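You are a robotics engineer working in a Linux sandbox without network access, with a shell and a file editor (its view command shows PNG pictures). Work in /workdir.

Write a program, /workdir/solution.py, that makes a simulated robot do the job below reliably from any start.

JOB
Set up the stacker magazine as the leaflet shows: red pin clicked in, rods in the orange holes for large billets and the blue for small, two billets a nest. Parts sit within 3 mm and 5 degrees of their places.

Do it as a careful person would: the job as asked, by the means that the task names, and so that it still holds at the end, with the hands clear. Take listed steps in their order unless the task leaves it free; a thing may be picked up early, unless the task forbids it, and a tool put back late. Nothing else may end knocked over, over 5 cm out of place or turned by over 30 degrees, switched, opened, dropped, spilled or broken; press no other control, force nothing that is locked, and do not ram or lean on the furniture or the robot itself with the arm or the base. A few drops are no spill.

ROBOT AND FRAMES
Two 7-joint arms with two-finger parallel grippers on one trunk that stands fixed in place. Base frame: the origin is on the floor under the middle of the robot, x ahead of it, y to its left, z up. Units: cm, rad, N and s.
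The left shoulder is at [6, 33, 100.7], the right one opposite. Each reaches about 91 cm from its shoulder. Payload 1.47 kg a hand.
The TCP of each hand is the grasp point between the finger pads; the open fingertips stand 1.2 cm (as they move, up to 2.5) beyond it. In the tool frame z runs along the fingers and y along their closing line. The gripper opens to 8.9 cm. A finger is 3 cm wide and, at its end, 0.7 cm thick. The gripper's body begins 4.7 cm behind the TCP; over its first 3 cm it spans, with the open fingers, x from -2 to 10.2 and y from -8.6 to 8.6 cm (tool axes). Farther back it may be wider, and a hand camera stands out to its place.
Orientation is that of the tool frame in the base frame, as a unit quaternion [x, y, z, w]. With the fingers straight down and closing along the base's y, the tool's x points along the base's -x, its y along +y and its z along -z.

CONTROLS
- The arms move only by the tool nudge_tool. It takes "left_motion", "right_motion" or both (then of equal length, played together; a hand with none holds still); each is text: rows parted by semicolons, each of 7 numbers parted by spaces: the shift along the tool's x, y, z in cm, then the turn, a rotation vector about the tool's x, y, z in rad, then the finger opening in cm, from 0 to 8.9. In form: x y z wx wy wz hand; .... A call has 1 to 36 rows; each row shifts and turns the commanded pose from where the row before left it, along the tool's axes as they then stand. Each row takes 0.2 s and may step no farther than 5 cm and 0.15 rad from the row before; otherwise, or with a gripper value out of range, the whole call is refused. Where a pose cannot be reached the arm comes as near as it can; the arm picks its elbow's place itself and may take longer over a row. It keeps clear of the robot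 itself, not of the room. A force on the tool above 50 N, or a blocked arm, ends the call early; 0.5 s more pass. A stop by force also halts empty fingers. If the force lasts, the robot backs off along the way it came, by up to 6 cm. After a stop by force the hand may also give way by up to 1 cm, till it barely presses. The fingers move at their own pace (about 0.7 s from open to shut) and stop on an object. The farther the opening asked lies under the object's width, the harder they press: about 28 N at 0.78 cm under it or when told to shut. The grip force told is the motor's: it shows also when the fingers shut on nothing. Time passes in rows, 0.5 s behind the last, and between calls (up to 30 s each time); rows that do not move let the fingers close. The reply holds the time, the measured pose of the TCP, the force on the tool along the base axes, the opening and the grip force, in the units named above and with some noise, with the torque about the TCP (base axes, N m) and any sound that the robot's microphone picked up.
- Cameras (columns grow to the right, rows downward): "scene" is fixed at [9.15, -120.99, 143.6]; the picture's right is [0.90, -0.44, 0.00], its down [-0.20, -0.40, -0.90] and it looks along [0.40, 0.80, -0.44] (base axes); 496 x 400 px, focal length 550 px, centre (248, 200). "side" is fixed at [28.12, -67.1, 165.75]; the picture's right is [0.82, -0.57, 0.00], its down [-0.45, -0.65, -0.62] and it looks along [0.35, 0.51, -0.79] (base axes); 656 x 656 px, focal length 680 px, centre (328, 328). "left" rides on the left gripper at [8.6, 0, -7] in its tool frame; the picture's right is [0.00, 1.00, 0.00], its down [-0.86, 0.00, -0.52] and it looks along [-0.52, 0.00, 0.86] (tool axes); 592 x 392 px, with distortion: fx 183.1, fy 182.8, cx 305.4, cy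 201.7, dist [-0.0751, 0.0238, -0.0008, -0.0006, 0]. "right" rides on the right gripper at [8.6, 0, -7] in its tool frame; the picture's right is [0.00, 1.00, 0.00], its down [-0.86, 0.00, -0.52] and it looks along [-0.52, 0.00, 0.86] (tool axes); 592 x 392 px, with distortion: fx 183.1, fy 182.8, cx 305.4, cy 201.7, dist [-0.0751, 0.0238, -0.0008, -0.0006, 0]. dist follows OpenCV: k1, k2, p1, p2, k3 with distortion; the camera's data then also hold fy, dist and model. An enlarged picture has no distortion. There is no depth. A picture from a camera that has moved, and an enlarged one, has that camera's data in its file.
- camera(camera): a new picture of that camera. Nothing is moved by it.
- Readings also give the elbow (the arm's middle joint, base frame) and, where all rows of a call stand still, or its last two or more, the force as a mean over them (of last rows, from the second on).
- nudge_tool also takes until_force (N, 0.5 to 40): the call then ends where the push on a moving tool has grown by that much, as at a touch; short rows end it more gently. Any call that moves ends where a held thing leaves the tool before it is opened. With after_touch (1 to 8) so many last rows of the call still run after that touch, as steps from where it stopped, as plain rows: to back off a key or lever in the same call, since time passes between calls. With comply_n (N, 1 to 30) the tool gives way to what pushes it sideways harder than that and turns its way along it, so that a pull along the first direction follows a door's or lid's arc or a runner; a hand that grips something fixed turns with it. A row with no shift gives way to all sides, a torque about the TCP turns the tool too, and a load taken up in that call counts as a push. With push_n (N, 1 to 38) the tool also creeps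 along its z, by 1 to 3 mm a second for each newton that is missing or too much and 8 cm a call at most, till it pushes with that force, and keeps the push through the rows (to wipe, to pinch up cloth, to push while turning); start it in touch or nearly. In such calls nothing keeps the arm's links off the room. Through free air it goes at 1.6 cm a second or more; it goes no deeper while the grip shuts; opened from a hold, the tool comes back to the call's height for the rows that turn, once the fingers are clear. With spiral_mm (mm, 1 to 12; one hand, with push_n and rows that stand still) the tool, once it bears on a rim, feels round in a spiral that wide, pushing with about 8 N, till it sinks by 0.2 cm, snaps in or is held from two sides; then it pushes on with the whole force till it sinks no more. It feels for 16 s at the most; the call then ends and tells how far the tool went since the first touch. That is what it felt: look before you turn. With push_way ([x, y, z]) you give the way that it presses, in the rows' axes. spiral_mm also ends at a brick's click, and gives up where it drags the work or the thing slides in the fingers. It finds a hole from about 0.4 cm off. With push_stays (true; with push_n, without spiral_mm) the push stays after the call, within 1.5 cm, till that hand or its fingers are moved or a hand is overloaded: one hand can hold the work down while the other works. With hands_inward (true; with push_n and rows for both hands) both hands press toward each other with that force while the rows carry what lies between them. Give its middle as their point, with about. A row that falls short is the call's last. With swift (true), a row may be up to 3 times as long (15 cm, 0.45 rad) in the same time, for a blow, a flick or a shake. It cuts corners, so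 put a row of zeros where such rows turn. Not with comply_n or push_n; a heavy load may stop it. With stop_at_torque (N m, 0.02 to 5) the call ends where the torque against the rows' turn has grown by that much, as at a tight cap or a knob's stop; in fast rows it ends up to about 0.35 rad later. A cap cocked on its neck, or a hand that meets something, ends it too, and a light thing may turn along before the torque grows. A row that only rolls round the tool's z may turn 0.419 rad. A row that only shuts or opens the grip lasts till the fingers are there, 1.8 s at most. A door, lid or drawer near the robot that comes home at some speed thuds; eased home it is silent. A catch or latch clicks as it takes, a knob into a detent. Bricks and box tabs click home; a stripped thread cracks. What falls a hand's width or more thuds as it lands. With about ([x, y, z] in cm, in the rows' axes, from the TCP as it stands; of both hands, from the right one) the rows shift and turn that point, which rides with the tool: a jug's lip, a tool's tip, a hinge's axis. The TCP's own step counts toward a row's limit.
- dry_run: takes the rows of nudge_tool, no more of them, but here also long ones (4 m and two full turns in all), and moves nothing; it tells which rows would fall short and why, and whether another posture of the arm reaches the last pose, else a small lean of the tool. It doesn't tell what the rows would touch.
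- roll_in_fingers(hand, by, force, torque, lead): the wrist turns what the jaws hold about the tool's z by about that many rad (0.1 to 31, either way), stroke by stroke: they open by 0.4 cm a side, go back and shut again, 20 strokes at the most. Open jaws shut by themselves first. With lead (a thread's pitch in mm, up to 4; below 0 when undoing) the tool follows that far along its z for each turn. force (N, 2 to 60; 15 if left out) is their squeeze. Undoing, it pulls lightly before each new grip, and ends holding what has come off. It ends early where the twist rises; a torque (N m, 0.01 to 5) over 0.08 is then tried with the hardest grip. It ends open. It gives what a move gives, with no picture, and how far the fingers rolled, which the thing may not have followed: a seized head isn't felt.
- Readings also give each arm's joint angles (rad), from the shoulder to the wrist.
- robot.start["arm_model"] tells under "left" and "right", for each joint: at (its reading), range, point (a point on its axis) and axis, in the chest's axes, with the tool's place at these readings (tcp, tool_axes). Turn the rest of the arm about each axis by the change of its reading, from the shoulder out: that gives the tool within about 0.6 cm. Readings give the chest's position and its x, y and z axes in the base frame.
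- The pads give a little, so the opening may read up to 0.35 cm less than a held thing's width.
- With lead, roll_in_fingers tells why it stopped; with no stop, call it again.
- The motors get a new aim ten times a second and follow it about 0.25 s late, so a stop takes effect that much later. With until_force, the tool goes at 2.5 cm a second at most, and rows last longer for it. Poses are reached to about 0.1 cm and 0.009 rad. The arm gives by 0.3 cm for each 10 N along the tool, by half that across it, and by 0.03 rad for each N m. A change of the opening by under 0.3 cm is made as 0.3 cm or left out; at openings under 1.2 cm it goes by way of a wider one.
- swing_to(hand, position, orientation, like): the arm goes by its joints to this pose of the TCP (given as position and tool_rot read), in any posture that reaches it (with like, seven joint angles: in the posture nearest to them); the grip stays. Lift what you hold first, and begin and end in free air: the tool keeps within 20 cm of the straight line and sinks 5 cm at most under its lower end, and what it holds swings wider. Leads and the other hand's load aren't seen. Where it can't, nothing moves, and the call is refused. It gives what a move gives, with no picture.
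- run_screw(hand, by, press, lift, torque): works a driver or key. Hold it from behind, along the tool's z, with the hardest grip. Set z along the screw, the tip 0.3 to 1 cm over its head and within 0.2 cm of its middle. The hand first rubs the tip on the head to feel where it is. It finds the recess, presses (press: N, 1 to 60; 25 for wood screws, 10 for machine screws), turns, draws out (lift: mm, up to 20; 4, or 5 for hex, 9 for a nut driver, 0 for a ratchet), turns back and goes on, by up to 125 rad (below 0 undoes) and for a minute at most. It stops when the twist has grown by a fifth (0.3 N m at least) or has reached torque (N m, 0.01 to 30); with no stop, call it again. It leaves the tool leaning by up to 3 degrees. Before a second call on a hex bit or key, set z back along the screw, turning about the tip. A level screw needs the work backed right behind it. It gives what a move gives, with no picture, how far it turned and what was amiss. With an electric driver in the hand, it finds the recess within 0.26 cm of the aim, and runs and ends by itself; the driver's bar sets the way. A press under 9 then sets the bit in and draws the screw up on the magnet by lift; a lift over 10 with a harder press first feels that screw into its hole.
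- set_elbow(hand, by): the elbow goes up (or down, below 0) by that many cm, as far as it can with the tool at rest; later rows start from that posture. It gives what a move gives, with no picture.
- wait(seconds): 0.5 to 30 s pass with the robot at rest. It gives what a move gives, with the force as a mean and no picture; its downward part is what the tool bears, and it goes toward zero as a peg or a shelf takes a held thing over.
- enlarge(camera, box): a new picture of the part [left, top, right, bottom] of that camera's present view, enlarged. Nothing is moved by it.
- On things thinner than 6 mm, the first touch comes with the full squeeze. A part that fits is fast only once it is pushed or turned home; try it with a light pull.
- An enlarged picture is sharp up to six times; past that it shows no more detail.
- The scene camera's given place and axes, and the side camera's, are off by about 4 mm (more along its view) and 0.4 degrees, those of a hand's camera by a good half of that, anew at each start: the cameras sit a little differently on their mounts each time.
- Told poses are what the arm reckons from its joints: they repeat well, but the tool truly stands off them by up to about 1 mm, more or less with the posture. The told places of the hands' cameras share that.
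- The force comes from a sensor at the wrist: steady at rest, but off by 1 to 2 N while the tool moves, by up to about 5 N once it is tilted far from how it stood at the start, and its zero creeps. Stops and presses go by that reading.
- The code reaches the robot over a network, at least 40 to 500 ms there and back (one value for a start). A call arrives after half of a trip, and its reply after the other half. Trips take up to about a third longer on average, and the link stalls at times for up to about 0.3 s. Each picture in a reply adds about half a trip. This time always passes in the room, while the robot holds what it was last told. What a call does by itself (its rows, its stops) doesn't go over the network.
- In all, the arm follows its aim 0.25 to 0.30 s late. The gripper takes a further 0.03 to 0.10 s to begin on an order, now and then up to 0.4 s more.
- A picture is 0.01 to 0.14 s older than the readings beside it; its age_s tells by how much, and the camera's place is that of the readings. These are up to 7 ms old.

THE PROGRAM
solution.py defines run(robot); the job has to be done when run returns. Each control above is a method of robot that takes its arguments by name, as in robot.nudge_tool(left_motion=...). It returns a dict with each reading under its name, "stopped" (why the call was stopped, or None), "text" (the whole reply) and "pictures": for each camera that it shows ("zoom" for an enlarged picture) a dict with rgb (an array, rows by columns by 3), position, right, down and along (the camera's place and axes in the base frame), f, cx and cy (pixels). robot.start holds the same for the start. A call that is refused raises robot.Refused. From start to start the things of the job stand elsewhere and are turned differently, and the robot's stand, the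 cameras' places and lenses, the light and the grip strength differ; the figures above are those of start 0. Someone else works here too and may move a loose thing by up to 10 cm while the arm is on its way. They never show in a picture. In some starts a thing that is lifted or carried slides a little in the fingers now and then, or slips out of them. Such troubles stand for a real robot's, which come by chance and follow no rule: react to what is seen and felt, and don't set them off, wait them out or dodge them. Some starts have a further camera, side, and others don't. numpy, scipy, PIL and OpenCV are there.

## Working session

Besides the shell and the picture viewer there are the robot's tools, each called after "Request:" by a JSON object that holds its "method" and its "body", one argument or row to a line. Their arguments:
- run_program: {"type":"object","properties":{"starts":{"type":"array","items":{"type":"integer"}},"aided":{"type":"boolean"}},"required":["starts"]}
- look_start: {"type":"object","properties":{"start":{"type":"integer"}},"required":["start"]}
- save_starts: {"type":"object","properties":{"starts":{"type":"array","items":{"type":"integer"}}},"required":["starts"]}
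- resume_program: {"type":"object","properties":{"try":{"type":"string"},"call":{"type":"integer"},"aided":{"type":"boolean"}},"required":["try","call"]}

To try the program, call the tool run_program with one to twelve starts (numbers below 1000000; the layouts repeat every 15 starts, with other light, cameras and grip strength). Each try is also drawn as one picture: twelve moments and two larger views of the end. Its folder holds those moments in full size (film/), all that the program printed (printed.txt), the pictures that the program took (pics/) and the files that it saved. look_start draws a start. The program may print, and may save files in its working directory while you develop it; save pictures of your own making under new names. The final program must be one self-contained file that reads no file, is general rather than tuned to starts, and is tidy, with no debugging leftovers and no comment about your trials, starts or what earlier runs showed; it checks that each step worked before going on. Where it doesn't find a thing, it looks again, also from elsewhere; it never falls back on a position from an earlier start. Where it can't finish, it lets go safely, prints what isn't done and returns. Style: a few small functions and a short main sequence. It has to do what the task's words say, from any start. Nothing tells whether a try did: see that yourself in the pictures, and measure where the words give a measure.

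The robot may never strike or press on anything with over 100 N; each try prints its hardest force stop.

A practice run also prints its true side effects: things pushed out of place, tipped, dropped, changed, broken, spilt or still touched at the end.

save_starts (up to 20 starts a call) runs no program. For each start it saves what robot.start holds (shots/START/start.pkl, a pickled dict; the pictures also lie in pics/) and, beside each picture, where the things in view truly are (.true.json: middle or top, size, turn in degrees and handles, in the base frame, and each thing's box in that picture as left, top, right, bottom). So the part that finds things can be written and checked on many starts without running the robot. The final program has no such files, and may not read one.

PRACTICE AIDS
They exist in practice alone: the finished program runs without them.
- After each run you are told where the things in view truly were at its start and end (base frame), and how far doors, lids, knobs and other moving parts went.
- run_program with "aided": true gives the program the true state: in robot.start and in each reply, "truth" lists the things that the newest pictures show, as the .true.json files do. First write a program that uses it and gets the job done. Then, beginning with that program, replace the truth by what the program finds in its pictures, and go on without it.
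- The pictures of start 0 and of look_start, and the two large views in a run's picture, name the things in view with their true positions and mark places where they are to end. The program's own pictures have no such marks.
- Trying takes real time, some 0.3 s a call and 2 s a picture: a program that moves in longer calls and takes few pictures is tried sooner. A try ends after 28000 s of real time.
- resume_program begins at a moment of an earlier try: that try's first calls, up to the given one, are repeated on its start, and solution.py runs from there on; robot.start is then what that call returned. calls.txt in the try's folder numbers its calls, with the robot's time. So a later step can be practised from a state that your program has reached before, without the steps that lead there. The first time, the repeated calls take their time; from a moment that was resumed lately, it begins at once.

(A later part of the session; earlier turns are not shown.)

```bash
cd /workdir && cat src/c_world.py src/d_arm.py
```

```text
# ---------------------------------------------------------------- the bench

def distance_to(block, points):
    """How far each point is from an upright block: (x, y, top, yaw, half length, half width, radius of corners)."""
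    x, y, top, yaw, length, width, radius = block
    along, across = np.moveaxis(np.abs(turned(points[..., :2] - (x, y), -yaw)) - (length, width), -1, 0)
    aside = np.hypot(np.maximum(along, 0), np.maximum(across, 0)) + np.minimum(np.maximum(along, across), 0)
    return np.maximum(aside - radius, points[..., 2] - top)


class Bench:
    """What is known to be on the bench."""

    def __init__(self, plate):
        self.plate, self.rack = plate, None
        self.height = plate[2] - PLATE_SIZE[2]
        self.leaflet = (np.zeros(1), np.full(1, 1e3))
        self.loose, self.placed, self.failed = [], [], []

    def missing(self, kind):
        return kind.count - sum(part.kind is kind for part in self.loose + self.placed)

    def failures(self, place, reach):
        """How often a grip has failed near a place."""
        return sum(math.dist(place, tcp) < reach for tcp in self.failed)

    def forget(self, part):
        self.loose = [other for other in self.loose if math.dist(other.middle, part.middle) > 0.5]

    def fixtures(self):
        """The plate, the rack and the plate's tabs as blocks."""
        blocks = [(*pose, size[0] / 2, size[1] / 2, 0) for pose, size in
                  ((self.plate, PLATE_SIZE), (self.rack, RACK_SIZE)) if pose is not None]
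        return blocks + [(*on(self.plate, tab, 0.7 - PLATE_SIZE[2]), self.plate[3], 1.2, 1.4, 0) for tab in TABS]

    def blocks(self, without=None):
        blocks = self.fixtures()
        for part in self.loose + self.placed:
            if without is None or math.dist(part.middle, without.middle) > 0.5:
                shape = (part.kind.length / 2, part.kind.radius, 0) if part.lying else (0, 0, part.kind.radius)
                blocks.append((*(part.middle + part.half_height * UP), part.bearing, *shape))
        return blocks

    def clearance(self, points, blocks):
        """How far each point is from the blocks, the wall and the leaflet, which leans back from its foot."""
        x, y, z = np.moveaxis(points, -1, 0)
        room = np.interp(y, *self.leaflet) + (z - self.height) * math.tan(20 * DEG) - x - 0.5
        room = np.minimum(room, self.plate[1] + WALL - 1 - y)
        return np.min([room, *(distance_to(block, points) for block in blocks)], 0)

    def floor(self, places):
        """The height of the bench, plate or rack under a place or an array of them."""
        feet = places * (1, 1, 0) + self.height * UP
        return np.max([np.where(distance_to(block, feet) < 0, block[2], self.height) for block in self.fixtures()[:2]], 0)

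    def hidden(self, view, places):
        """Which of some places lie behind the plate or the rack."""
        behind = np.zeros(places.shape[:-1], bool)
        for block in self.fixtures()[:2]:
            if block[2] > places[..., 2].max():
                behind |= distance_to(block, view.towards(places, block[2] - 0.01)) < 0
        return behind


def leaflet_foot(views, bench):
    """For each y, the x at which the white leaflet behind the plate begins."""
    places = grid(on(bench.plate, (22, 0), -PLATE_SIZE[2]), (14, 45), 0.5)
    white = np.zeros(places.shape[:2], np.uint8)
    for view in views:
        plain = np.nanmedian(view.colours(grid(view.origin * (1, 1, 0) + bench.height * UP, 18, 1)).min(-1))
        white |= view.colours(places).min(-1) > plain + 0.45
    _, labels, stats, _ = cv2.connectedComponentsWithStats(white)
    behind_plate = np.bincount(labels[:, 60:-60].ravel(), minlength=len(stats))
    behind_plate[0] = 0
    white = (labels == behind_plate.argmax()) & (behind_plate.max() > 50)
    foot = np.where(white.any(0), places[white.argmax(0), 0, 0], 1e3)
    return places[0, :, 1], median_filter(foot, 25)


def redness(colours):
    """Red less green, for its brightness: about 0.1 on the bench and 0.6 on the pin."""
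    return np.nan_to_num(np.tanh((colours[..., 0] - colours[..., 1]) / 2))


def pin_shadow(view, pin, centre, step, size):
    """The pin as the view would show it on a level grid round the centre: masks of its red and its grey."""
    side = np.cross(pin.axis, UP) if pin.lying else np.array([1.0, 0, 0])
    circle = heading(np.arange(24) * 15 * DEG)[:, :2] @ [side, np.cross(pin.axis, side)]
    image = np.zeros((2 * size + 1,) * 2, np.uint8)
    for paint, outline in PIN_OUTLINE[::1 if (view.origin - pin.middle) @ pin.axis < 0 else -1]:
        points = np.concatenate([pin.top - depth * pin.axis + radius * circle for depth, radius in outline])
        cells = (view.towards(points, centre[2]) - centre)[:, 1::-1] / step + size
        cv2.fillConvexPoly(image, cv2.convexHull(np.int32(cells * 16)), paint, shift=4)
    return np.float32(np.dstack([image == 1, image == 2]))


def fit_pin(view, bench, poses):
    """Shifts each of some poses of the pin to fit the colours; gives the best overlap (0 to 1) and that pin."""
    step, size, centre = 0.05, 75, poses[0].top - 1.3 * poses[0].axis
    places = grid(centre, 5.5, step)
    colours = view.colours(places)
    ring = np.linalg.norm(view.towards(places, bench.plate[2]) - on(bench.plate, RED_HOLE), axis=-1) < 1.3
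    shown = ~(ring | bench.hidden(view, places) | np.isnan(colours[..., 0]))
    red = np.clip((redness(colours) - 0.27) / 0.08, -1, 1) * shown
    coolness = np.nan_to_num(colours[..., 2] - colours[..., 0])
    blue = np.nan_to_num(colours[..., 2])
    grey = np.clip(np.maximum(coolness - np.median(coolness) - 0.12, blue - np.median(blue) - 0.35) / 0.1, -1, 1) * shown
    evidence, found = np.float32(np.dstack([red, 0.6 * grey])), []
    for pin in poses:
        score = cv2.matchTemplate(evidence, pin_shadow(view, pin, centre, step, size), cv2.TM_CCORR)
        found.append((score.max(), replace(pin, top=pin.top + places[size:-size, size:-size][peak(score)] - centre)))
    score, pin = max(found, key=lambda item: item[0])
    return score / (max(np.sum(red > 0), 4.5 / step ** 2) + 1 / step ** 2), pin


def loose_pin(view, bench, guess):
    """The pin, lying or standing on its head, whose red is near the guess: overlap and pin."""
    floor = np.append(guess[:2], bench.floor(guess))
    poses = [Part(PIN, floor + PIN.radius * UP + 1.3 * axis, axis) for axis in heading(np.arange(120) * 3 * DEG)]
    return fit_pin(view, bench, poses + [Part(PIN, floor, -UP)])


def pins_in(view, bench):
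    """The red patches of a view that could be the pin, as (overlap, pin)."""
    places = grid(on(bench.plate, (0, 0), PIN.radius - PLATE_SIZE[2]), (35, 75), 0.2)
    red = (redness(view.colours(places)) > 0.3) & (bench.clearance(places, []) > 0)
    _, labels, stats, _ = cv2.connectedComponentsWithStats(np.uint8(red))
    patches = [places[labels == n].mean(0) for n, area in enumerate(stats[:, 4] * 0.2 ** 2) if 2.5 < area < 20]
    return [loose_pin(view, bench, view.towards(patch, bench.floor(patch) + PIN.radius)) for patch in patches]


# ---------------------------------------------------------------- the arms

WIDE, NARROW = [130, 85, 480, 317], [155, 100, 455, 300]
WIDEST, WRIST = 8.9, 24.66
USUAL, LEVEL = 30 * DEG, 55 * DEG


def frame(yaw, tilt):
    """Tool axes of a hand that points down, leant by tilt towards yaw, the side that its camera is on."""
    ahead, c, s = heading(yaw), np.cos(tilt)[..., None], np.sin(tilt)[..., None]
    return np.stack([c * ahead + s * UP, np.cross(ahead, UP), s * ahead - c * UP], -1)


def wrapped(angle):
    return (angle + math.pi) % (2 * math.pi) - math.pi


def fingertip(opening):
    return np.interp(opening, [0, 2.4, 3.6, 5.2, 7, 8.9], [2.5, 2.53, 2.48, 2.26, 1.85, 1.22])


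def patch(corner, along, across):
    counts = [math.ceil(np.linalg.norm(side) / 0.9) + 1 for side in (along, across)]
    return np.array([np.add(corner, np.multiply(along, a) + np.multiply(across, b))
                     for a in np.linspace(0, 1, counts[0]) for b in np.linspace(0, 1, counts[1])])


@cache
def hand_points(opening):
    """Points on the hand in the tool frame: those of the fingers, and those of the rest."""
    y, z, elbow = opening / 2, fingertip(opening), 5.3 + 0.37 * opening
    finger = np.concatenate([patch((-1.5, y, z), (3, 0, 0), (0, 0, -5)),
                             patch((-1.5, y + 0.7, z), (3, 0, 0), (0, 0.5, -3.2)),
                             patch((-1.5, y + 1.7, z - 3.3), (3, 0, 0), (0, 0, -1.7))])
    link = patch((-0.6, y + 1.7, z - 4.5), (1.2, 0, 0), (0, elbow - y - 1.7, 0.8 - z))
    rest = [patch((x0, -half, z0), (x1 - x0, 0, z1 - z0), (0, 2 * half, 0)) for x0, z0, x1, z1, half in (
        (2.4, -4.4, -2.4, -4.4, 5), (-2.4, -4.4, -3.7, -14.5, 5), (-5.6, -8.2, -5.6, -12.3, 1.7),
        (-4.7, -14.5, -4.7, -29, 3.5), (2.4, -4.7, 10.2, -4.7, 1.7), (10.2, -4.7, 10.8, -9, 1.7))]
    return np.concatenate([finger, finger * (1, -1, 1)]), np.concatenate([link, link * (1, -1, 1), *rest])


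class Arm:
    def __init__(self, robot, side):
        self.robot, self.side, self.sign = robot, side, 1 if side == "left" else -1
        self.model = {name: np.array(values) for name, values in robot.start["arm_model"][side].items()}
        self.chest = np.array(robot.start["chest position"]), np.transpose(robot.start["chest axes"])
        self.shoulder = self.links(self.model["at"])[0][1]
        self.mount, self.opening, self.heard = np.zeros(6), WIDEST, ""
        self.keep_from(self.shoulder[1] + 15)
        self.read(robot.start)

    def keep_from(self, wall):
        """Sets the y of the wall on the left, and a resting place that is clear of it and of the other arm."""
        self.wall = wall if self.side == "left" else math.inf
        self.home = np.array([34, min(self.shoulder[1], self.wall - 23), self.shoulder[2] + 7])

    def read(self, reply):
        self.stopped, self.heard = reply.get("stopped"), self.heard + (reply.get("heard") or "")
        self.tcp, self.force, self.joints = (np.array(reply[f"{self.side}_{name}"], float)
                                             for name in ("position", "contact_force", "joint angles"))
        self.width, self.axes = reply[self.side + "_width"], Rotation.from_quat(reply[self.side + "_tool_rot"]).as_matrix()
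        self.reply = reply  #DEV

    @property
    def gripping(self):
        return self.width > self.opening + 0.3

    def azimuth(self, place):
        return math.atan2(place[1] - self.shoulder[1], place[0] - self.shoulder[0])

    def spare_reach(self, tcp, axes):
        """How much farther the arm could stretch in that pose; 0 where the wrist is too near the wall's door handle."""
        wrist = tcp - WRIST * axes[:, 2]
        along, across, aside = (wrist - self.shoulder) @ axes[:, ::-1]
        clear = wrist[1] < self.wall - np.interp(wrist[0], (64, 68), (20, 14))
        return (64.9 - math.hypot(along, math.hypot(across, aside) - 7.63)) * clear

    def links(self, joints):
        """At some joint angles: a point on each joint followed by the TCP, and the tool's axes."""
        (shift, turn), points = self.chest, []
        rotations = Rotation.from_rotvec(self.model["axis"] * (joints - self.model["at"])[:, None]).as_matrix()
        for point, rotation in zip(self.model["point"], rotations):
            points.append(turn @ point + shift)
            turn = turn @ rotation
            shift = points[-1] - turn @ point
        return points + [turn @ self.model["tcp"] + shift], turn @ self.model["tool_axes"].T

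    def posture(self, tcp, axes, guess):
        """Joint angles for a pose: the arm as untwisted as may be, and its bulging forearm clear of the wall."""
        def misfit(joints):
            points, seen = self.links(joints)
            elbow = points[3][1] - self.wall + np.interp(points[3][0], (8, 20), (16, 21))
            return [*(points[7] - tcp), *(30 * (seen - axes).ravel()), 0.15 * joints[2], 0.1 * joints[4], 0.08 * max(elbow, 0)]

        limits = self.model["range"].T * 0.97
        return least_squares(misfit, np.clip(guess, *limits), bounds=limits).x

    def play(self, steps, **options):
        """Plays steps of the tool; tells whether they ran to their end."""
        rows = "; ".join(" ".join(f"{v:.5f}" for v in (*step, self.opening)) for step in steps)
        self.read(self.robot.nudge_tool(**{self.side + "_motion": rows}, **options))
        note_move(self, options)  #DEV
        return not self.stopped

    def stay(self, rows=1, **options):
        return self.play([np.zeros(6)] * rows, **options)

    def grip(self, opening):
        self.opening = float(np.clip(opening, 0, WIDEST))
        self.stay()

    def spread(self, opening=WIDEST):
        if abs(self.opening - opening) > 0.2:
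            self.grip(opening)

    def move(self, tcp, axes=None, **options):
        """Goes a short way straight to a pose; tells whether it got there."""
        turn = np.zeros(3) if axes is None else Rotation.from_matrix(self.axes.T @ axes).as_rotvec()
        count = math.ceil(max(np.linalg.norm(tcp - self.tcp) / 3.5, np.linalg.norm(turn) / 0.12, 1))
        step = self.axes.T @ (tcp - self.tcp) / count
        steps = [(*Rotation.from_rotvec(-turn * n / count).apply(step), *turn / count) for n in range(count)]
        return self.play(steps + [np.zeros(6)], **options) and np.linalg.norm(tcp - self.tcp) < 0.8

    def rise(self, height):
        return self.tcp[2] > height - 0.5 or self.move(at_height(self.tcp, height))

    def swing(self, tcp, axes, joints):
        """Goes by the joints to a posture, in stages where the hand would sag or stray from the straight line."""
        middle, chord = (self.joints + joints) / 2, (self.tcp + tcp) / 2
        points, between = self.links(middle)
        if apart(points[7], chord) > 3 or points[7][2] < min(self.tcp[2], tcp[2]) - 0.8:
            self.swing(chord, between, self.posture(chord, between, middle))
            return self.swing(tcp, axes, joints)
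        try:
            self.read(self.robot.swing_to(hand=self.side, position=tcp.tolist(), like=joints.tolist(),
                                          orientation=Rotation.from_matrix(axes).as_quat().tolist()))
        except self.robot.Refused as refusal:
            raise Trouble(f"the {self.side} arm found no way: {refusal}")
        note_move(self, dict(swing=round(float(np.abs(joints - self.joints).max()), 2)))  #DEV
        if self.stopped:
            raise Trouble(f"the {self.side} hand was stopped on its way")

    def travel(self, tcp, yaw, tilt):
        """Goes to a pose that is high enough for nothing to be in the way; it rises first."""
        axes = frame(yaw, tilt)
        if np.linalg.norm(tcp - self.tcp) + 20 * np.linalg.norm(axes - self.axes) > 3:
            self.rise(min(tcp[2], self.home[2] - 13))
            azimuth = self.azimuth(tcp - WRIST * axes[:, 2])
            guess = [-self.sign * azimuth, 0.3, 0, 1.8, 0, 1.3 - 1.6 * tilt, self.sign * wrapped(yaw - azimuth)]
            self.swing(tcp, axes, self.posture(tcp, axes, guess))

    def park(self):
        self.travel(self.home, 0.0, 0.0)

    def shot(self, box=NARROW):
        shot = self.robot.enlarge(camera=self.side, box=box)["pictures"]["zoom"]
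        note_shot(self, shot)  #DEV
        return shot

    def look(self, box=NARROW):
        return View(self.shot(box), self.mount)
```

```bash
cd /workdir && cat src/e_plan.py src/f_find.py
```

```text
# ---------------------------------------------------------------- choosing how to take and put a part

@dataclass(eq=False)
class Hold:
    """How a part sits in the hand: the point on its axis that lies depth below its top, and that axis (tool frame)."""
    point: np.ndarray
    axis: np.ndarray
    depth: float
    width: float
    opening: float
    yaw: float
    tilt: float
    cost: float
    exact: bool

    @property
    def top(self):
        return self.point + self.depth * self.axis

    @property
    def loose(self):
        return self.width + 0.9


@dataclass
class Pose:
    """The hand's yaw and tilt at a part, and how far the hand is above where the hold would have it."""
    cost: float
    yaw: float = 0.0
    tilt: float = 0.0
    rise: float = 0.0

    @property
    def axes(self):
        return frame(self.yaw, self.tilt)

    def tcp(self, hold, part):
        return part.top - hold.depth * part.axis - self.axes @ hold.point + self.rise * UP


@dataclass
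class Move:
    cost: float
    arm: Arm
    hold: Hold
    part: Part
    taking: Pose
    place: Part = None
    putting: Pose = None

    @property
    def grip_tcp(self):
        return self.taking.tcp(self.hold, self.part)


def carry_height(bench, kind=None):
    """The height of the TCP at which a hand, and what it holds, passes over everything."""
    return bench.height + 17 + (3.8 if kind is ROD else 0)


def hold_of(part, yaw, tilt, depth, width, cost, shift=0.0):
    """The hold with the pads' middle at a depth below the part's top, or as near to that as the floor allows."""
    axes, point = frame(yaw, tilt), part.top - depth * part.axis
    tcp = point + shift * heading(yaw) - 1.1 * axes[:, 2]
    lowest = np.min(tcp[2] + hand_points(width)[0] @ axes[2])
    tcp[2] += max(0, part.middle[2] - part.half_height + 0.25 - lowest)
    axis, opening = axes.T @ part.axis, min(1.5 * width + 0.9, width + 2.2)
    skew = math.asin(abs(axis[1])) if abs(axis[1]) < 0.83 else None
    if skew is not None:
        # The closing pads turn a part that lies askew between them straight.
        axis, opening = unit(axis * (1, 0, 1)), max(opening, width / math.cos(skew) + 0.8 + 3 * math.tan(skew))
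    return Hold(axes.T @ (point - tcp), axis, depth, width, opening, yaw, tilt, cost, part.true and (skew or 0) < 0.5)


def holds(bench, part):
    """The ways to hold a part: across it, or end to end if it lies and is short."""
    kind = part.kind
    if not part.lying:
        tilts = (20, 25, 30, 40, 50) if part.axis[2] > 0 else (65,)
        return [hold_of(part, 0, tilt * DEG, *kind.grips[0], 0) for tilt in tilts]
    skews = (0, -12, 12, -24, 24, -38, 38, -52, 52)[:9 if kind is ROD else 3]
    found = [hold_of(part, part.bearing + (turn + skew) * DEG, tilt * DEG, *grip, 0.4 * rank + 0.1 * abs(skew))
             for rank, grip in enumerate(kind.grips)
             for turn, skew, tilt in product((0, 180), skews, (-25, -15, 5, 20, 30, 45, 55))
             if abs(skew) < 30 or grip[0] > 2]
    for yaw in np.append(part.bearing + np.array([90, -90]) * DEG, bench.plate[3] + np.arange(4) * 90 * DEG):
        skew = abs(heading(yaw) @ part.axis)
        if skew < 0.5 and kind.length < 6 and part.true:
            for tilt, shift in product((0, 15, 20), np.arange(-1.2, 1.3, 0.2)):
                hold = hold_of(part, yaw, tilt * DEG, kind.length / 2, round(kind.length + 0.5 * skew, 1),
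                               3 + 2 * skew + 10 * abs(shift), shift)
                foot = hold.top - kind.length * hold.axis
                if abs(foot[0]) < 1.8 and foot[2] < fingertip(hold.width):
                    found.append(hold)
    return found


def orientations(bench, hold, place):
    """The yaws and tilts at which a part in that hold stands or lies as it should."""
    pitch = math.atan2(hold.axis[0], -hold.axis[2])
    for tilt in {round(wrapped(tilt), 5) for tilt in (hold.tilt, *(pitch + np.arange(4) * 90 * DEG))}:
        axis = frame(0.0, tilt) @ hold.axis
        if -31 * DEG < tilt < 81 * DEG and abs(axis[2] - place.axis[2]) < 1e-6 + 1e-3 * place.lying:
            if abs(hold.axis[1]) < 0.5 or abs(tilt - hold.tilt) < 1e-3:
                yaws = ([place.bearing - math.atan2(axis[1], axis[0])] if place.lying
                        else bench.plate[3] + np.arange(48) * 7.5 * DEG)
                yield from ((yaw, tilt) for yaw in yaws)


def best_pose(arm, bench, hold, part, choices, opening, without, slack=0.0):
    """Of some yaws and tilts, the hand's best pose for having a part at its place, or up to slack above it."""
    azimuth, poses = arm.azimuth(part.top), []
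    for yaw, tilt in choices:
        pose = Pose(0, yaw, tilt)
        turn, axes, tcp = wrapped(yaw - azimuth), pose.axes, pose.tcp(hold, part)
        above = at_height(tcp, carry_height(bench, part.kind))
        spare = min(arm.spare_reach(tcp, axes), arm.spare_reach(above, axes) + 0.5)
        if spare > 1 and abs(turn) < (1.2 if tilt > LEVEL else 2.8):
            poses.append(Pose(0.4 * turn ** 2 + 1.5 * abs(tilt - USUAL) + 3 / min(spare, 6), azimuth + turn, tilt))
    if not poses:
        return Pose(math.inf)
    blocks = [block for block in bench.blocks(without) if apart(block, part.top) < 32 + block[5]]
    fingers, body = hand_points(opening)
    points = np.concatenate([fingers, hand_points(hold.width)[0], body])
    margin = np.where(np.arange(len(points)) < 2 * len(fingers), 0, 0.4)
    best = Pose(math.inf)
    for rise in np.arange(0, slack + 0.1, 0.25)[::-1]:
        for pose in sorted(poses, key=lambda pose: pose.cost):
            if pose.cost + 3 * rise + 1 / 1.2 >= best.cost:
                break
            hand = pose.tcp(hold, part) + rise * UP + points @ pose.axes.T
            room = min(np.min(bench.clearance(hand, blocks) - margin), 1.2)
            cost = pose.cost + 3 * rise + 1 / max(room, 0.01)
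            if room <= 0.1 or np.min(hand[:, 2] - margin) < bench.height + 0.15:
                poses.remove(pose)
            elif cost < best.cost:
                best = Pose(cost, pose.yaw, pose.tilt, rise)
    return best


def takings(arms, bench, parts):
    """All ways to take one of the parts. Ways that have failed cost more; a hand leaves to the other its near rods."""
    parts = parts + [part.flipped() for part in parts if part.lying and part.kind is not PIN]
    for part in parts:
        for arm, hold in product(arms, holds(bench, part)):
            choices = [(hold.yaw, hold.tilt)] if part.lying else orientations(bench, hold, part)
            pose = best_pose(arm, bench, hold, part, choices, hold.opening, part)
            if pose.cost < math.inf:
                move = Move(pose.cost + hold.cost, arm, hold, part, pose)
                move.cost += 4 * bench.failures(move.grip_tcp, 0.5)
                move.cost -= 0.1 * apart(part.top, arm.shoulder * (1, -1, 1)) * (part.kind is ROD and not part.lying)
                yield move


def slack_at(bench, place):
    """How far above its place a part may be let go: a billet as soon as the rods guide it."""
    if place.kind in (LARGE, SMALL) and bench.floor(place.top) > bench.height:
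        return bench.plate[2] - HOLE_DEPTH + ROD.length - 1.2 - (place.top[2] - place.kind.length)
    return 0.75 if place.lying else 0.0


def best_move(bench, moves, place):
    """The best of some ways to take a part, completed by a way to put it in that place; or None."""
    best, known = None, {}
    for move in sorted(moves, key=lambda move: move.cost):
        hold = move.hold
        if best and move.cost + 1.3 > best.cost:
            break
        if hold.exact or bench.floor(place.middle) == bench.height:
            key = (move.arm, hold.tilt, hold.depth, *hold.point.round(2), *hold.axis.round(2))
            if key not in known:
                known[key] = best_pose(move.arm, bench, hold, place, orientations(bench, hold, place), hold.loose,
                                       move.part, slack_at(bench, place))
            if move.cost + known[key].cost < (best.cost if best else math.inf):
                best = replace(move, cost=move.cost + known[key].cost, place=place, putting=known[key])
    return best


def resting_places(bench, kind):
    """Free places where a part can be put down to be taken anew: standing first, and far from the bench's edge."""
    spots = [on(bench.plate, (-14.5, y), -PLATE_SIZE[2]) for y in sorted(range(-24, 25, 4), key=abs)]
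    if kind is PIN:
        spots = [on(bench.plate, (-3.5, -5.75))] + spots
    standing = ([on(bench.rack, hole, -RACK_DEPTH) for hole in RACK_HOLES] if kind is ROD else [] if kind is PIN else spots)
    places = [Part(kind, foot + kind.length * UP, UP) for foot in standing]
    places += [Part(kind, spot + kind.radius * UP + axis * kind.length / 2, axis)
               for spot in spots for axis in heading(np.radians([0, 45, -45, 90, -90, 135, -135]))]
    for place in places:
        spine = place.top - np.outer(np.linspace(0, 1, 5) * kind.length, place.axis)
        blocks = [block for block in bench.blocks() if block[2] > bench.floor(place.middle)]
        if bench.clearance(spine - place.lying * kind.radius * UP, blocks).min() > kind.radius + 1.5:
            yield place


def plan(arms, bench, ways, goal, stages=2):
    """The best of some ways to take a part, on to the goal or else to where it is better taken from; or None."""
    moves = list(ways)
    direct, found = best_move(bench, moves, goal), []
    for place in resting_places(bench, goal.kind) if moves and stages and not direct else ():
        first = (stages > 1 or not place.lying) and best_move(bench, moves, place)
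        onward = first and plan(arms, bench, takings(arms, bench, [place]), goal, (stages - 1) * place.lying)
        if onward:
            found.append((first.cost + onward.cost + 4 * (bench.floor(place.middle) == bench.height), first))
        if len(found) == 4:
            break
    return direct or min(found, key=lambda item: item[0], default=(0, None))[1]


# ---------------------------------------------------------------- looking over the bench

# Where the left hand looks down from, round by round, as (x, y from the bench's middle); the right hand mirrors it.
LOOKOUTS = [[(62, 14), (66, 40)], [(54, 24), (54, 42)], [(69, 20), (70, 34)]]


def overview(arms, middle, spots):
    """Wide pictures of both hands from above some spots, as (arm, picture)."""
    shots = []
    for arm in sorted(arms, key=lambda arm: -apart(arm.tcp, arm.home)):
        make_way(arms, arm)
        for x, y in spots:
            arm.travel(np.array([x, middle + y * arm.sign, arm.home[2] - 1]), 0.0, USUAL)
            arm.spread()
            shots.append((arm, arm.shot(WIDE)))
    return shots


def make_way(arms, arm):
    for other in arms:
        if other is not arm:
            other.park()


def find_plate(views):
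    """The plate's pose, roughly, from the pattern of its rings; or None."""
    found = []
    for depth in np.arange(34, 50, 1.3):
        places = grid(np.array([70, 0, views[0].origin[2] - depth]), (22, 45), 0.25)
        rings = np.array([ring_map(view, places, 0.25) for view in views])
        maps = {1: rings.max(0), -1: -rings.min(0)}
        found.append(best_pose_of([(point, maps[warmth]) for point, warmth in RINGS], places, 0.25))
    score, plate = max(found, key=lambda item: item[0])
    note('plate', score, plate)  #DEV
    return plate if score > 0.5 else None


def find_rack(views, bench):
    """The rack's pose from the pattern of its rods' tops; or None."""
    height = RACK_SIZE[2] - RACK_DEPTH + ROD.length
    places = grid(on(bench.plate, (0, 0), height - PLATE_SIZE[2]), (20, 55), 0.1)
    tops = np.max([circle_map(view, places, 0.1, ROD.radius) for view in views], 0)
    tops *= np.linalg.norm(places - bench.plate[:3], axis=-1) > 24
    score, rack = best_pose_of([(hole, tops) for hole in RACK_HOLES], places, 0.1)
    note('rack', score, rack)  #DEV
    return rack - (0, 0, height - RACK_SIZE[2], 0) if score > 0.55 else None


def study_plate(arms, plate, shots):
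    """Each hand views the plate from three sides, which tells how its camera sits; gives the plate's pose."""
    poses = []
    for arm in sorted(arms, key=lambda arm: -apart(arm.tcp, arm.home)):
        make_way(arms, arm)
        target = on(plate, (0, 6 * arm.sign))
        azimuth, own = arm.azimuth(target), [shot for owner, shot in shots if owner is arm]
        spot = arm.shoulder + min(apart(target, arm.shoulder) - 3, 69) * heading(azimuth)
        spot[2] = plate[2] + 15
        for turn, tilt in ((-75, 25), (0, 45), (75, 25)):
            arm.travel(spot, azimuth + turn * DEG, tilt * DEG)
            own.append(arm.shot())
        arm.mount, pose = calibrate(own, *calibrate(own, arm.mount, plate))
        poses.append(pose)
    return np.mean(poses, 0)


def standing_in(views, bench, kind, floor, rise=0.0):
    """Parts that stand on a floor, or so far above it, as (score, part). Holes look like rods' tops but are black."""
    step = 0.1 if kind is ROD else 0.15
    places = grid(at_height(bench.plate, floor + rise + kind.length), (30, 75), step)
    maps = [circle_map(view, places, step, kind.radius - 0.03) *
            (view.colours(places)[..., 0] > np.median(view.image[..., 0]) - 0.6) for view in views]
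    score = np.sort([widened(each, 2) for each in maps], 0)[-2:].mean(0) if kind is ROD else np.max(maps, 0)
    score *= (bench.floor(places) == floor) & (bench.clearance(places, []) > 0)
    return [(value, Part(kind, places[cell], UP)) for value, cell in peaks(score, places, 0.6, 1 + kind.radius)]


def resting_part(views, bench, kind, ends):
    """The cylinder near two ends, lying level if that fits as well as any slope; (score, part)."""
    score, ends = fit_ends(views, kind, ends, (1, 1, 1))
    level = ends * (1, 1, 0) + (bench.floor(ends.mean(0)) + kind.radius) * UP
    level_score, level = fit_ends(views, kind, level, (1, 1, 0))
    is_level = level_score > score - 0.05 or np.abs(ends - level)[:, 2].max() < 0.5
    score, ends = (level_score, level) if is_level else (score - 0.05, ends)
    axis = unit(ends[1] - ends[0])
    spine = ends.mean(0) + np.outer(np.linspace(-0.5, 0.5, 9), kind.length * axis)
    gap = np.min(spine[:, 2] - bench.floor(spine)) - kind.radius
    possible = -0.8 < gap < (1.5 if kind is ROD else 8) and bench.clearance(ends.mean(0), []) > 0.3
    return score * possible, Part(kind, spine[-1], axis)


def fallen_in(views, bench, kind):
    """Rods or billets that lie or lean anywhere, as (score, part): each bar of one view is sought in depth."""
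    heights, found = bench.height + kind.radius + np.arange(0, 11, 0.45), []
    for view in views:
        for ends in bars_in(view, kind, heights[4]):
            near = [other for other in views if not np.isnan(other.colours(ends[None])).any()]
            if len(near) > 1 and bench.clearance(ends.mean(0), []) > 0:
                trials = np.array([view.towards(ends, np.c_[pair,]) for pair in product(heights, heights)
                                   if abs(pair[0] - pair[1]) < 0.9 * kind.length])
                slides = np.multiply.outer(np.arange(-1, 1.1, 0.25), unit(np.diff(trials, axis=1)))
                score, ends = best_ends(near, kind, (trials + slides).reshape(-1, 2, 3))
                if score > 0.5:
                    found.append(resting_part(near, bench, kind, ends))
    return found


def parts_in(views, bench, kind, anywhere):
    """Parts of a kind where they are kept, or else anywhere that they may have fallen, as (score, part)."""
    if kind is PIN:
        return [pin for view in views for pin in pins_in(view, bench)]
    plate, rack = bench.plate[2], bench.rack[2]
    levels = ([(rack, -RACK_DEPTH), (bench.height, 0), (rack, 0), (plate, 0), (plate, -HOLE_DEPTH)] if kind is ROD else
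              [(bench.height, 0), (rack, 0), (plate, 0), (plate, kind.length)])
    found = [item for level in levels[:None if anywhere else 1] for item in standing_in(views, bench, kind, *level)]
    return found + fallen_in(views, bench, kind) if anywhere else found


def take_stock(views, bench, thorough):
    """Notes the loose parts that the views show; tells whether that is all of them."""
    bench.loose = []
    for anywhere, kind in product((False, True)[:1 + thorough], KINDS):
        found = parts_in(views, bench, kind, anywhere) if bench.missing(kind) else []
        for score, part in sorted(found, key=lambda item: 0.1 * bench.failures(item[1].middle, 4) - item[0]):
            blocks = bench.blocks()[len(bench.fixtures()):]
            if bench.missing(kind) and score > 0.68 and bench.clearance(part.middle, blocks) > min(kind.radius - 0.4, 1.2):
                bench.loose.append(part)
                if anywhere: note('FOUND', kind.name, score, part.middle, 'b%.0f e%.0f' % (part.bearing / DEG, math.asin(part.axis[2]) / DEG))  #DEV
        if found: note('stock', kind.name, bench.missing(kind), *['%.2f' % s for s in sorted([s for s, p in found])[::-1][:14]])  #DEV
    return not any(map(bench.missing, KINDS))


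def survey(arms, bench):
    """Looks for the loose parts, from further spots as long as some are missing; gives the views."""
    views = []
    for spots in LOOKOUTS:
        views += [View(shot, arm.mount) for arm, shot in overview(arms, bench.plate[1], spots)]
        if bench.rack is None:
            bench.leaflet, bench.rack = leaflet_foot(views, bench), find_rack(views, bench)
        if bench.rack is not None and take_stock(views, bench, spots is LOOKOUTS[-1]):
            break
    if bench.rack is None:
        raise Trouble("the rack of rods was not found")
    return views


def label_kind(views, bench, nest):
    """The billets that a nest is for: its label is orange for large and blue for small."""
    places = grid(on(bench.plate, nest + LABEL), (0.5, 2), 0.05)
    warmth = np.nansum([np.exp(view.colours(places)) @ (1, 0, -1) for view in views], 0)
    note('label', warmth.mean())  #DEV
    return LARGE if np.sum(warmth ** 3) > 0 else SMALL


def find_bench(arms):
    """Looks for the magazine's plate, to which all else is related, and measures its pose."""
    shots = []
    for x in (62, 54, 69):
        shots += overview(arms, 0.0, [(x, 19)])
        plate = find_plate([View(shot, arm.mount) for arm, shot in shots])
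        if plate is not None:
            for arm in arms:
                arm.keep_from(plate[1] + WALL)
            return Bench(study_plate(arms, plate, shots))
    raise Trouble("the magazine's plate was not found")
```

```bash
cd /workdir && cat src/g_act.py; cat dev/build.py
```

```text
# ---------------------------------------------------------------- handling the parts

# Where a rod that has missed its hole is tried next.
PECKS = np.vstack([np.zeros(3), 0.42 * heading(np.arange(6) * 60 * DEG), 0.8 * heading(np.arange(10) * 36 * DEG)])


def seen_near(view, bench, part, reach=1.5):
    """The part as a close view shows it near where it should be, or None."""
    if part.kind is PIN:
        overlap, pin = (fit_pin(view, bench, [part]) if part.axis[2] > 0.7 else
                        loose_pin(view, bench, part.top - 1.3 * part.axis))
        note('   pin', part.top, overlap, pin.top, pin.bearing / DEG)  #DEV
        return pin if overlap > 0.6 else None
    top = find_circle(view, part.top, part.kind.radius, reach)
    return None if top is None else replace(part, top=top)


def hover(arms, bench, move):
    """Brings the open hand above the part of a move."""
    make_way(arms, move.arm)
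    move.arm.travel(at_height(move.grip_tcp, carry_height(bench)), move.taking.yaw, move.taking.tilt)
    move.arm.spread(max(move.arm.opening, min(move.hold.opening + 2, WIDEST)))


def straighten(arm, bench, rod):
    """Pinches a rod that leans in the rack upright, as which it then stays; gives the rod as it now stands."""
    top = min((on(bench.rack, hole, ROD.length - RACK_DEPTH) for hole in RACK_HOLES + [SPARE_HOLE]),
              key=lambda top: apart(top, rod.top))
    if not 0.65 < math.dist(top, rod.top) < 1.6:
        return rod
    across = math.atan2(*(rod.top - top)[1::-1]) + 90 * DEG - arm.azimuth(top)
    yaw = arm.azimuth(top) + np.clip(wrapped(2 * across) / 2, -0.7, 0.7)
    tcp = top - frame(yaw, USUAL) @ (0, 0, fingertip(1.2) - 0.5)
    note('STRAIGHTEN', rod.top, top)  #DEV
    arm.travel(at_height(tcp, carry_height(bench)), yaw, USUAL)
    arm.opening = 4.2
    if arm.move(tcp, frame(yaw, USUAL), until_force=4):
        arm.grip(1.4)
        arm.grip(4.2)
    arm.rise(carry_height(bench))
    return seen_near(arm.look(), bench, replace(rod, top=top)) or rod


def examine(arm, bench, part):
    """Notes exactly where the part under the hand is. A fallen rod or billet is known from many views already."""
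    if part.lying and part.kind is not PIN:
        return part
    seen = seen_near(arm.look(), bench, part)
    if seen is None:
        raise Trouble(f"a {part.kind.name} is not where it was")
    seen = straighten(arm, bench, seen) if part.kind is ROD else seen
    bench.forget(part)
    bench.loose.append(seen)
    return seen


def holding(arm, hold):
    return abs(arm.width - hold.width) < 0.55


def take(bench, move):
    """Grips a part and lifts it; gives the hold as it came about."""
    arm, hold, part, pose, tcp = move.arm, move.hold, move.part, move.taking, move.grip_tcp
    arm.travel(at_height(tcp, carry_height(bench)), pose.yaw, pose.tilt)
    arm.opening = hold.opening
    arm.move(at_height(tcp, min(tcp[2] + 4, arm.tcp[2])), pose.axes, until_force=8)
    if not part.lying or part.kind is PIN:
        seen = seen_near(arm.look(), bench, part)
        if seen is None or apart(seen.top, part.top) > 0.7:
            raise Trouble(f"a {part.kind.name} has been moved")
    if arm.move(tcp, pose.axes, until_force=6):
        arm.grip(hold.width - 0.9)
    if not (arm.gripping and holding(arm, hold)):
        bench.failed.append(tcp)
        raise Trouble(f"the fingers missed a {part.kind.name}")
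    hold = replace(hold, point=hold.point + arm.axes.T @ (tcp - arm.tcp) * (1, 0, 1))
    bench.forget(part)
    if not (arm.rise(carry_height(bench, part.kind)) and holding(arm, hold)):
        raise Trouble(f"a {part.kind.name} was lost in lifting")
    return hold


def aim(arm, bench, hold, place):
    """From one picture of the held part and the plate below it: the TCP that brings the part to its place."""
    arm.stay()
    view, held = arm.look(), Part(place.kind, arm.tcp + arm.axes @ hold.top, place.axis)
    seen = place.kind is not ROD and seen_near(view, bench, held) or held
    drift = plate_drift(view, bench.plate, place.top) * (bench.floor(place.top) == bench.plate[2])
    note('   aim: held off (tool)', arm.axes.T @ (seen.top - held.top), 'drift', drift)  #DEV
    return arm.tcp + place.top + drift - seen.top


def ease_down(arm, unloaded, force, lowest):
    """Pushes down in short steps up to a force, a height or a snap. It gives way sideways, or the part would jam."""
    aim_at = arm.tcp
    for _ in range(40):
        load = arm.force - unloaded
        if load[2] > force or arm.tcp[2] < lowest or "snap" in arm.heard:
            break
        step = np.append(np.clip(0.03 * load[:2], -0.1, 0.1), -0.14)
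        aim_at = aim_at + step
        arm.play([(*(arm.axes.T @ step), 0, 0, 0), np.zeros(6), np.zeros(6)])
    if aim_at[2] < arm.tcp[2] - 0.3:
        arm.play([(*(arm.axes.T @ (0.85 * (arm.tcp - aim_at))), 0, 0, 0)])


def insert(arm, kind, axes, tcp):
    """Feels the held pin or rod into the hole below it; tells whether it is in. A long rod would tip in a spiral."""
    rim = tcp[2] + 1.2
    for offset in PECKS if kind is ROD else PECKS[:1]:
        arm.move(tcp + offset + 2.7 * UP, axes, until_force=8)
        unloaded = arm.force
        arm.move(tcp + offset - 0.4 * UP, axes, until_force=8)
        note('   put: short by', arm.tcp - tcp)  #DEV
        if kind is PIN and arm.tcp[2] > rim:
            arm.stay(push_n=10, spiral_mm=5, push_way=list(-arm.axes[2]))
            note('   spiral: short by', arm.tcp - tcp)  #DEV
        if arm.tcp[2] < rim if kind is PIN else arm.tcp[2] > tcp[2] + 0.3:
            ease_down(arm, unloaded, 23 if kind is PIN else 9, tcp[2] - 0.6)
            note('   eased: short by', arm.tcp - tcp)  #DEV
        if arm.tcp[2] < rim or not arm.gripping:
            break
        arm.move(at_height(arm.tcp, tcp[2] + 2.7))
    return arm.tcp[2] < rim


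def put(bench, move, hold):
    """Carries the held part to its place, feels it in and lets go."""
    arm, place, pose = move.arm, move.place, move.putting
    tcp = pose.tcp(hold, place)
    arm.travel(at_height(tcp, carry_height(bench, place.kind)), pose.yaw, pose.tilt)
    if not place.lying:
        tcp = aim(arm, bench, hold, place) + pose.rise * UP
    arm.move(at_height(tcp, arm.tcp[2]), pose.axes)
    if not holding(arm, hold):
        raise Trouble(f"a {place.kind.name} was lost on the way")
    if place.kind in (PIN, ROD) and not place.lying:
        arrived = insert(arm, place.kind, pose.axes, tcp)
    else:
        arm.move(tcp, pose.axes, until_force=6)
        note('   put: short by', arm.tcp - tcp)  #DEV
        arrived = arm.tcp[2] < tcp[2] + (1.5 if place.lying else 0.8)
    if not (arrived and holding(arm, hold)):
        raise Trouble(f"a {place.kind.name} did not get to its place")
    arm.grip(hold.loose)
    arm.rise(carry_height(bench))


def let_go(bench, move):
    """Frees the hand after a failed step. What it still holds is lowered to where it was taken from."""
    arm, tcp = move.arm, move.grip_tcp
    if arm.gripping:
        if apart(arm.tcp, tcp) > 1:
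            with suppress(Trouble):
                arm.travel(at_height(tcp, carry_height(bench, move.part.kind)), move.taking.yaw, move.taking.tilt)
        arm.move(at_height(arm.tcp, min(arm.tcp[2], tcp[2])), until_force=6)
        arm.grip(arm.width + 0.9)
    arm.rise(carry_height(bench))


def press_home(arm, bench, place):
    """Presses on the pin's head with the shut fingertips until it snaps in; tells whether it did."""
    for turn in (0, 30, -30):
        if "snap" in arm.heard:
            return True
        tilt, yaw = 20 * DEG, arm.azimuth(place.top) + turn * DEG
        tcp = place.top - frame(yaw, tilt) @ (-1.5, 0, fingertip(0))
        arm.travel(at_height(tcp, carry_height(bench)), yaw, tilt)
        arm.spread(0.0)
        arm.move(tcp + 2.5 * UP, frame(yaw, tilt))
        unloaded = arm.force
        arm.move(tcp, until_force=4)
        ease_down(arm, unloaded, 35, tcp[2] - 0.5)
        note('   press', arm.tcp - tcp)  #DEV
        arm.rise(carry_height(bench))
    return "snap" in arm.heard


def next_move(arms, bench, goal):
    """The next move towards a goal. A fallen part goes first, as it may be in the way and gets harder to reach."""
    parts = [part for part in bench.loose if part.kind is goal.kind]
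    fallen = [part for part in parts if part.lying or bench.floor(part.top) == bench.plate[2]]
    for group in [[part] for part in fallen] + [[part for part in parts if part not in fallen]]:
        move = plan(arms, bench, takings(arms, bench, group), goal)
        if move:
            return move
    return None


def fill(arms, bench, goal):
    """Brings a part to a place, surveying the bench and trying anew where a step fails."""
    for attempt in range(12):
        if any(part.kind is goal.kind and math.dist(part.top, goal.top) < 0.7 for part in bench.loose):
            break
        move = next_move(arms, bench, goal)
        if move is None and attempt > 1:
            raise Trouble(f"no {goal.kind.name} is in reach")
        try:
            if move is None:
                raise Trouble(f"no {goal.kind.name} is in reach")
            hover(arms, bench, move)
            part = examine(move.arm, bench, move.part)
            move = plan(arms, bench, takings([move.arm], bench, [part]), goal) or move
            note_plan(move, goal)  #DEV
            move.arm.heard = ""
            put(bench, move, take(bench, move))
            if move.place is not goal:
                bench.loose.append(move.place)
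            elif press_home(move.arm, bench, goal) if goal.kind is PIN else seen_near(move.arm.look(), bench, goal, 0.6):
                break
            else:
                raise Trouble(f"a {goal.kind.name} does not sit in its place")
        except Trouble as trouble:
            note('TROUBLE', trouble)  #DEV
            if move:
                let_go(bench, move)
            survey(arms, bench)
    else:
        raise Trouble(f"no {goal.kind.name} could be put in its place")
    bench.forget(goal)
    bench.placed.append(goal)


def centre(arms, bench, billet):
    """Shifts a top billet, which the rods leave some play, to the middle of its nest."""
    moves = [Move(0, arm, hold, billet, best_pose(arm, bench, hold, billet, orientations(bench, hold, billet),
                                                  hold.loose, billet, 1.25))
             for arm, hold in product(arms, holds(bench, billet))]
    move = min(moves, key=lambda move: move.taking.cost)
    arm, axes = move.arm, move.taking.axes
    hover(arms, bench, move)
    for allowed in (0.15, 0.15, 0.2, 0.3):
        arm.stay()
        view = arm.look()
        seen, drift = seen_near(view, bench, billet, 0.8), plate_drift(view, bench.plate, billet.top)
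        if seen is None:
            break
        offset, tcp = seen.top - billet.top - drift, move.grip_tcp + drift
        note('CENTRE', billet.kind.name, offset, 'drift', drift, truth_off(billet))  #DEV
        if np.linalg.norm(offset) < allowed:
            return
        arm.opening = move.hold.loose
        if arm.move(tcp + offset, axes, until_force=6):
            arm.grip(move.hold.width - 0.4)
            arm.move(arm.tcp - offset, until_force=10)
            arm.grip(move.hold.loose)
        arm.rise(carry_height(bench))
    raise Trouble(f"a {billet.kind.name} does not sit in the middle of its nest")


def goals(bench, kinds):
    """The places to fill, in the leaflet's order."""
    plate, nests = bench.plate, list(zip(NESTS, kinds))
    yield Part(PIN, on(plate, RED_HOLE, PIN.length - PIN_SHAFT), UP)
    for nest, kind in nests:
        for hole in ORANGE if kind is LARGE else BLUE:
            yield Part(ROD, on(plate, nest + hole, ROD.length - HOLE_DEPTH), UP)
    for layer in (1, 2):
        for nest, kind in nests:
            yield Part(kind, on(plate, nest, layer * kind.length), UP)


def run(robot):
    robot = Recorder(robot)  #DEV
    arms = [Arm(robot, "left"), Arm(robot, "right")]
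    try:
        bench = find_bench(arms)
        views = survey(arms, bench)
        _pickle.dump(dict(plate=bench.plate, rack=bench.rack, leaflet=bench.leaflet), open('bench.pkl', 'wb'))  #DEV
        for goal in goals(bench, [label_kind(views, bench, nest) for nest in NESTS]):
            fill(arms, bench, goal)
        for billet in bench.placed[-len(NESTS):]:
            centre(arms, bench, billet)
    except Trouble as trouble:
        print("Not done:", trouble)
        note('NOT DONE', trouble)  #DEV
    for arm in sorted(arms, key=lambda arm: -apart(arm.tcp, arm.home)):
        with suppress(Trouble):
            arm.park()
import glob, sys
src=''.join(open(f).read() for f in sorted(glob.glob('/workdir/src/*.py')))
if 'final' in sys.argv: src=''.join(l for l in src.splitlines(True) if not l.rstrip().endswith('#DEV'))
else: src+=open('/workdir/dev/devtail.py').read()
for a in sys.argv[1:]:
    if a.startswith('mode_'): src+=open(f'/workdir/dev/{a}.py').read()
compile(src,'solution.py','exec'); open('/workdir/solution.py','w').write(src); print(len(src.splitlines()),'lines')
```

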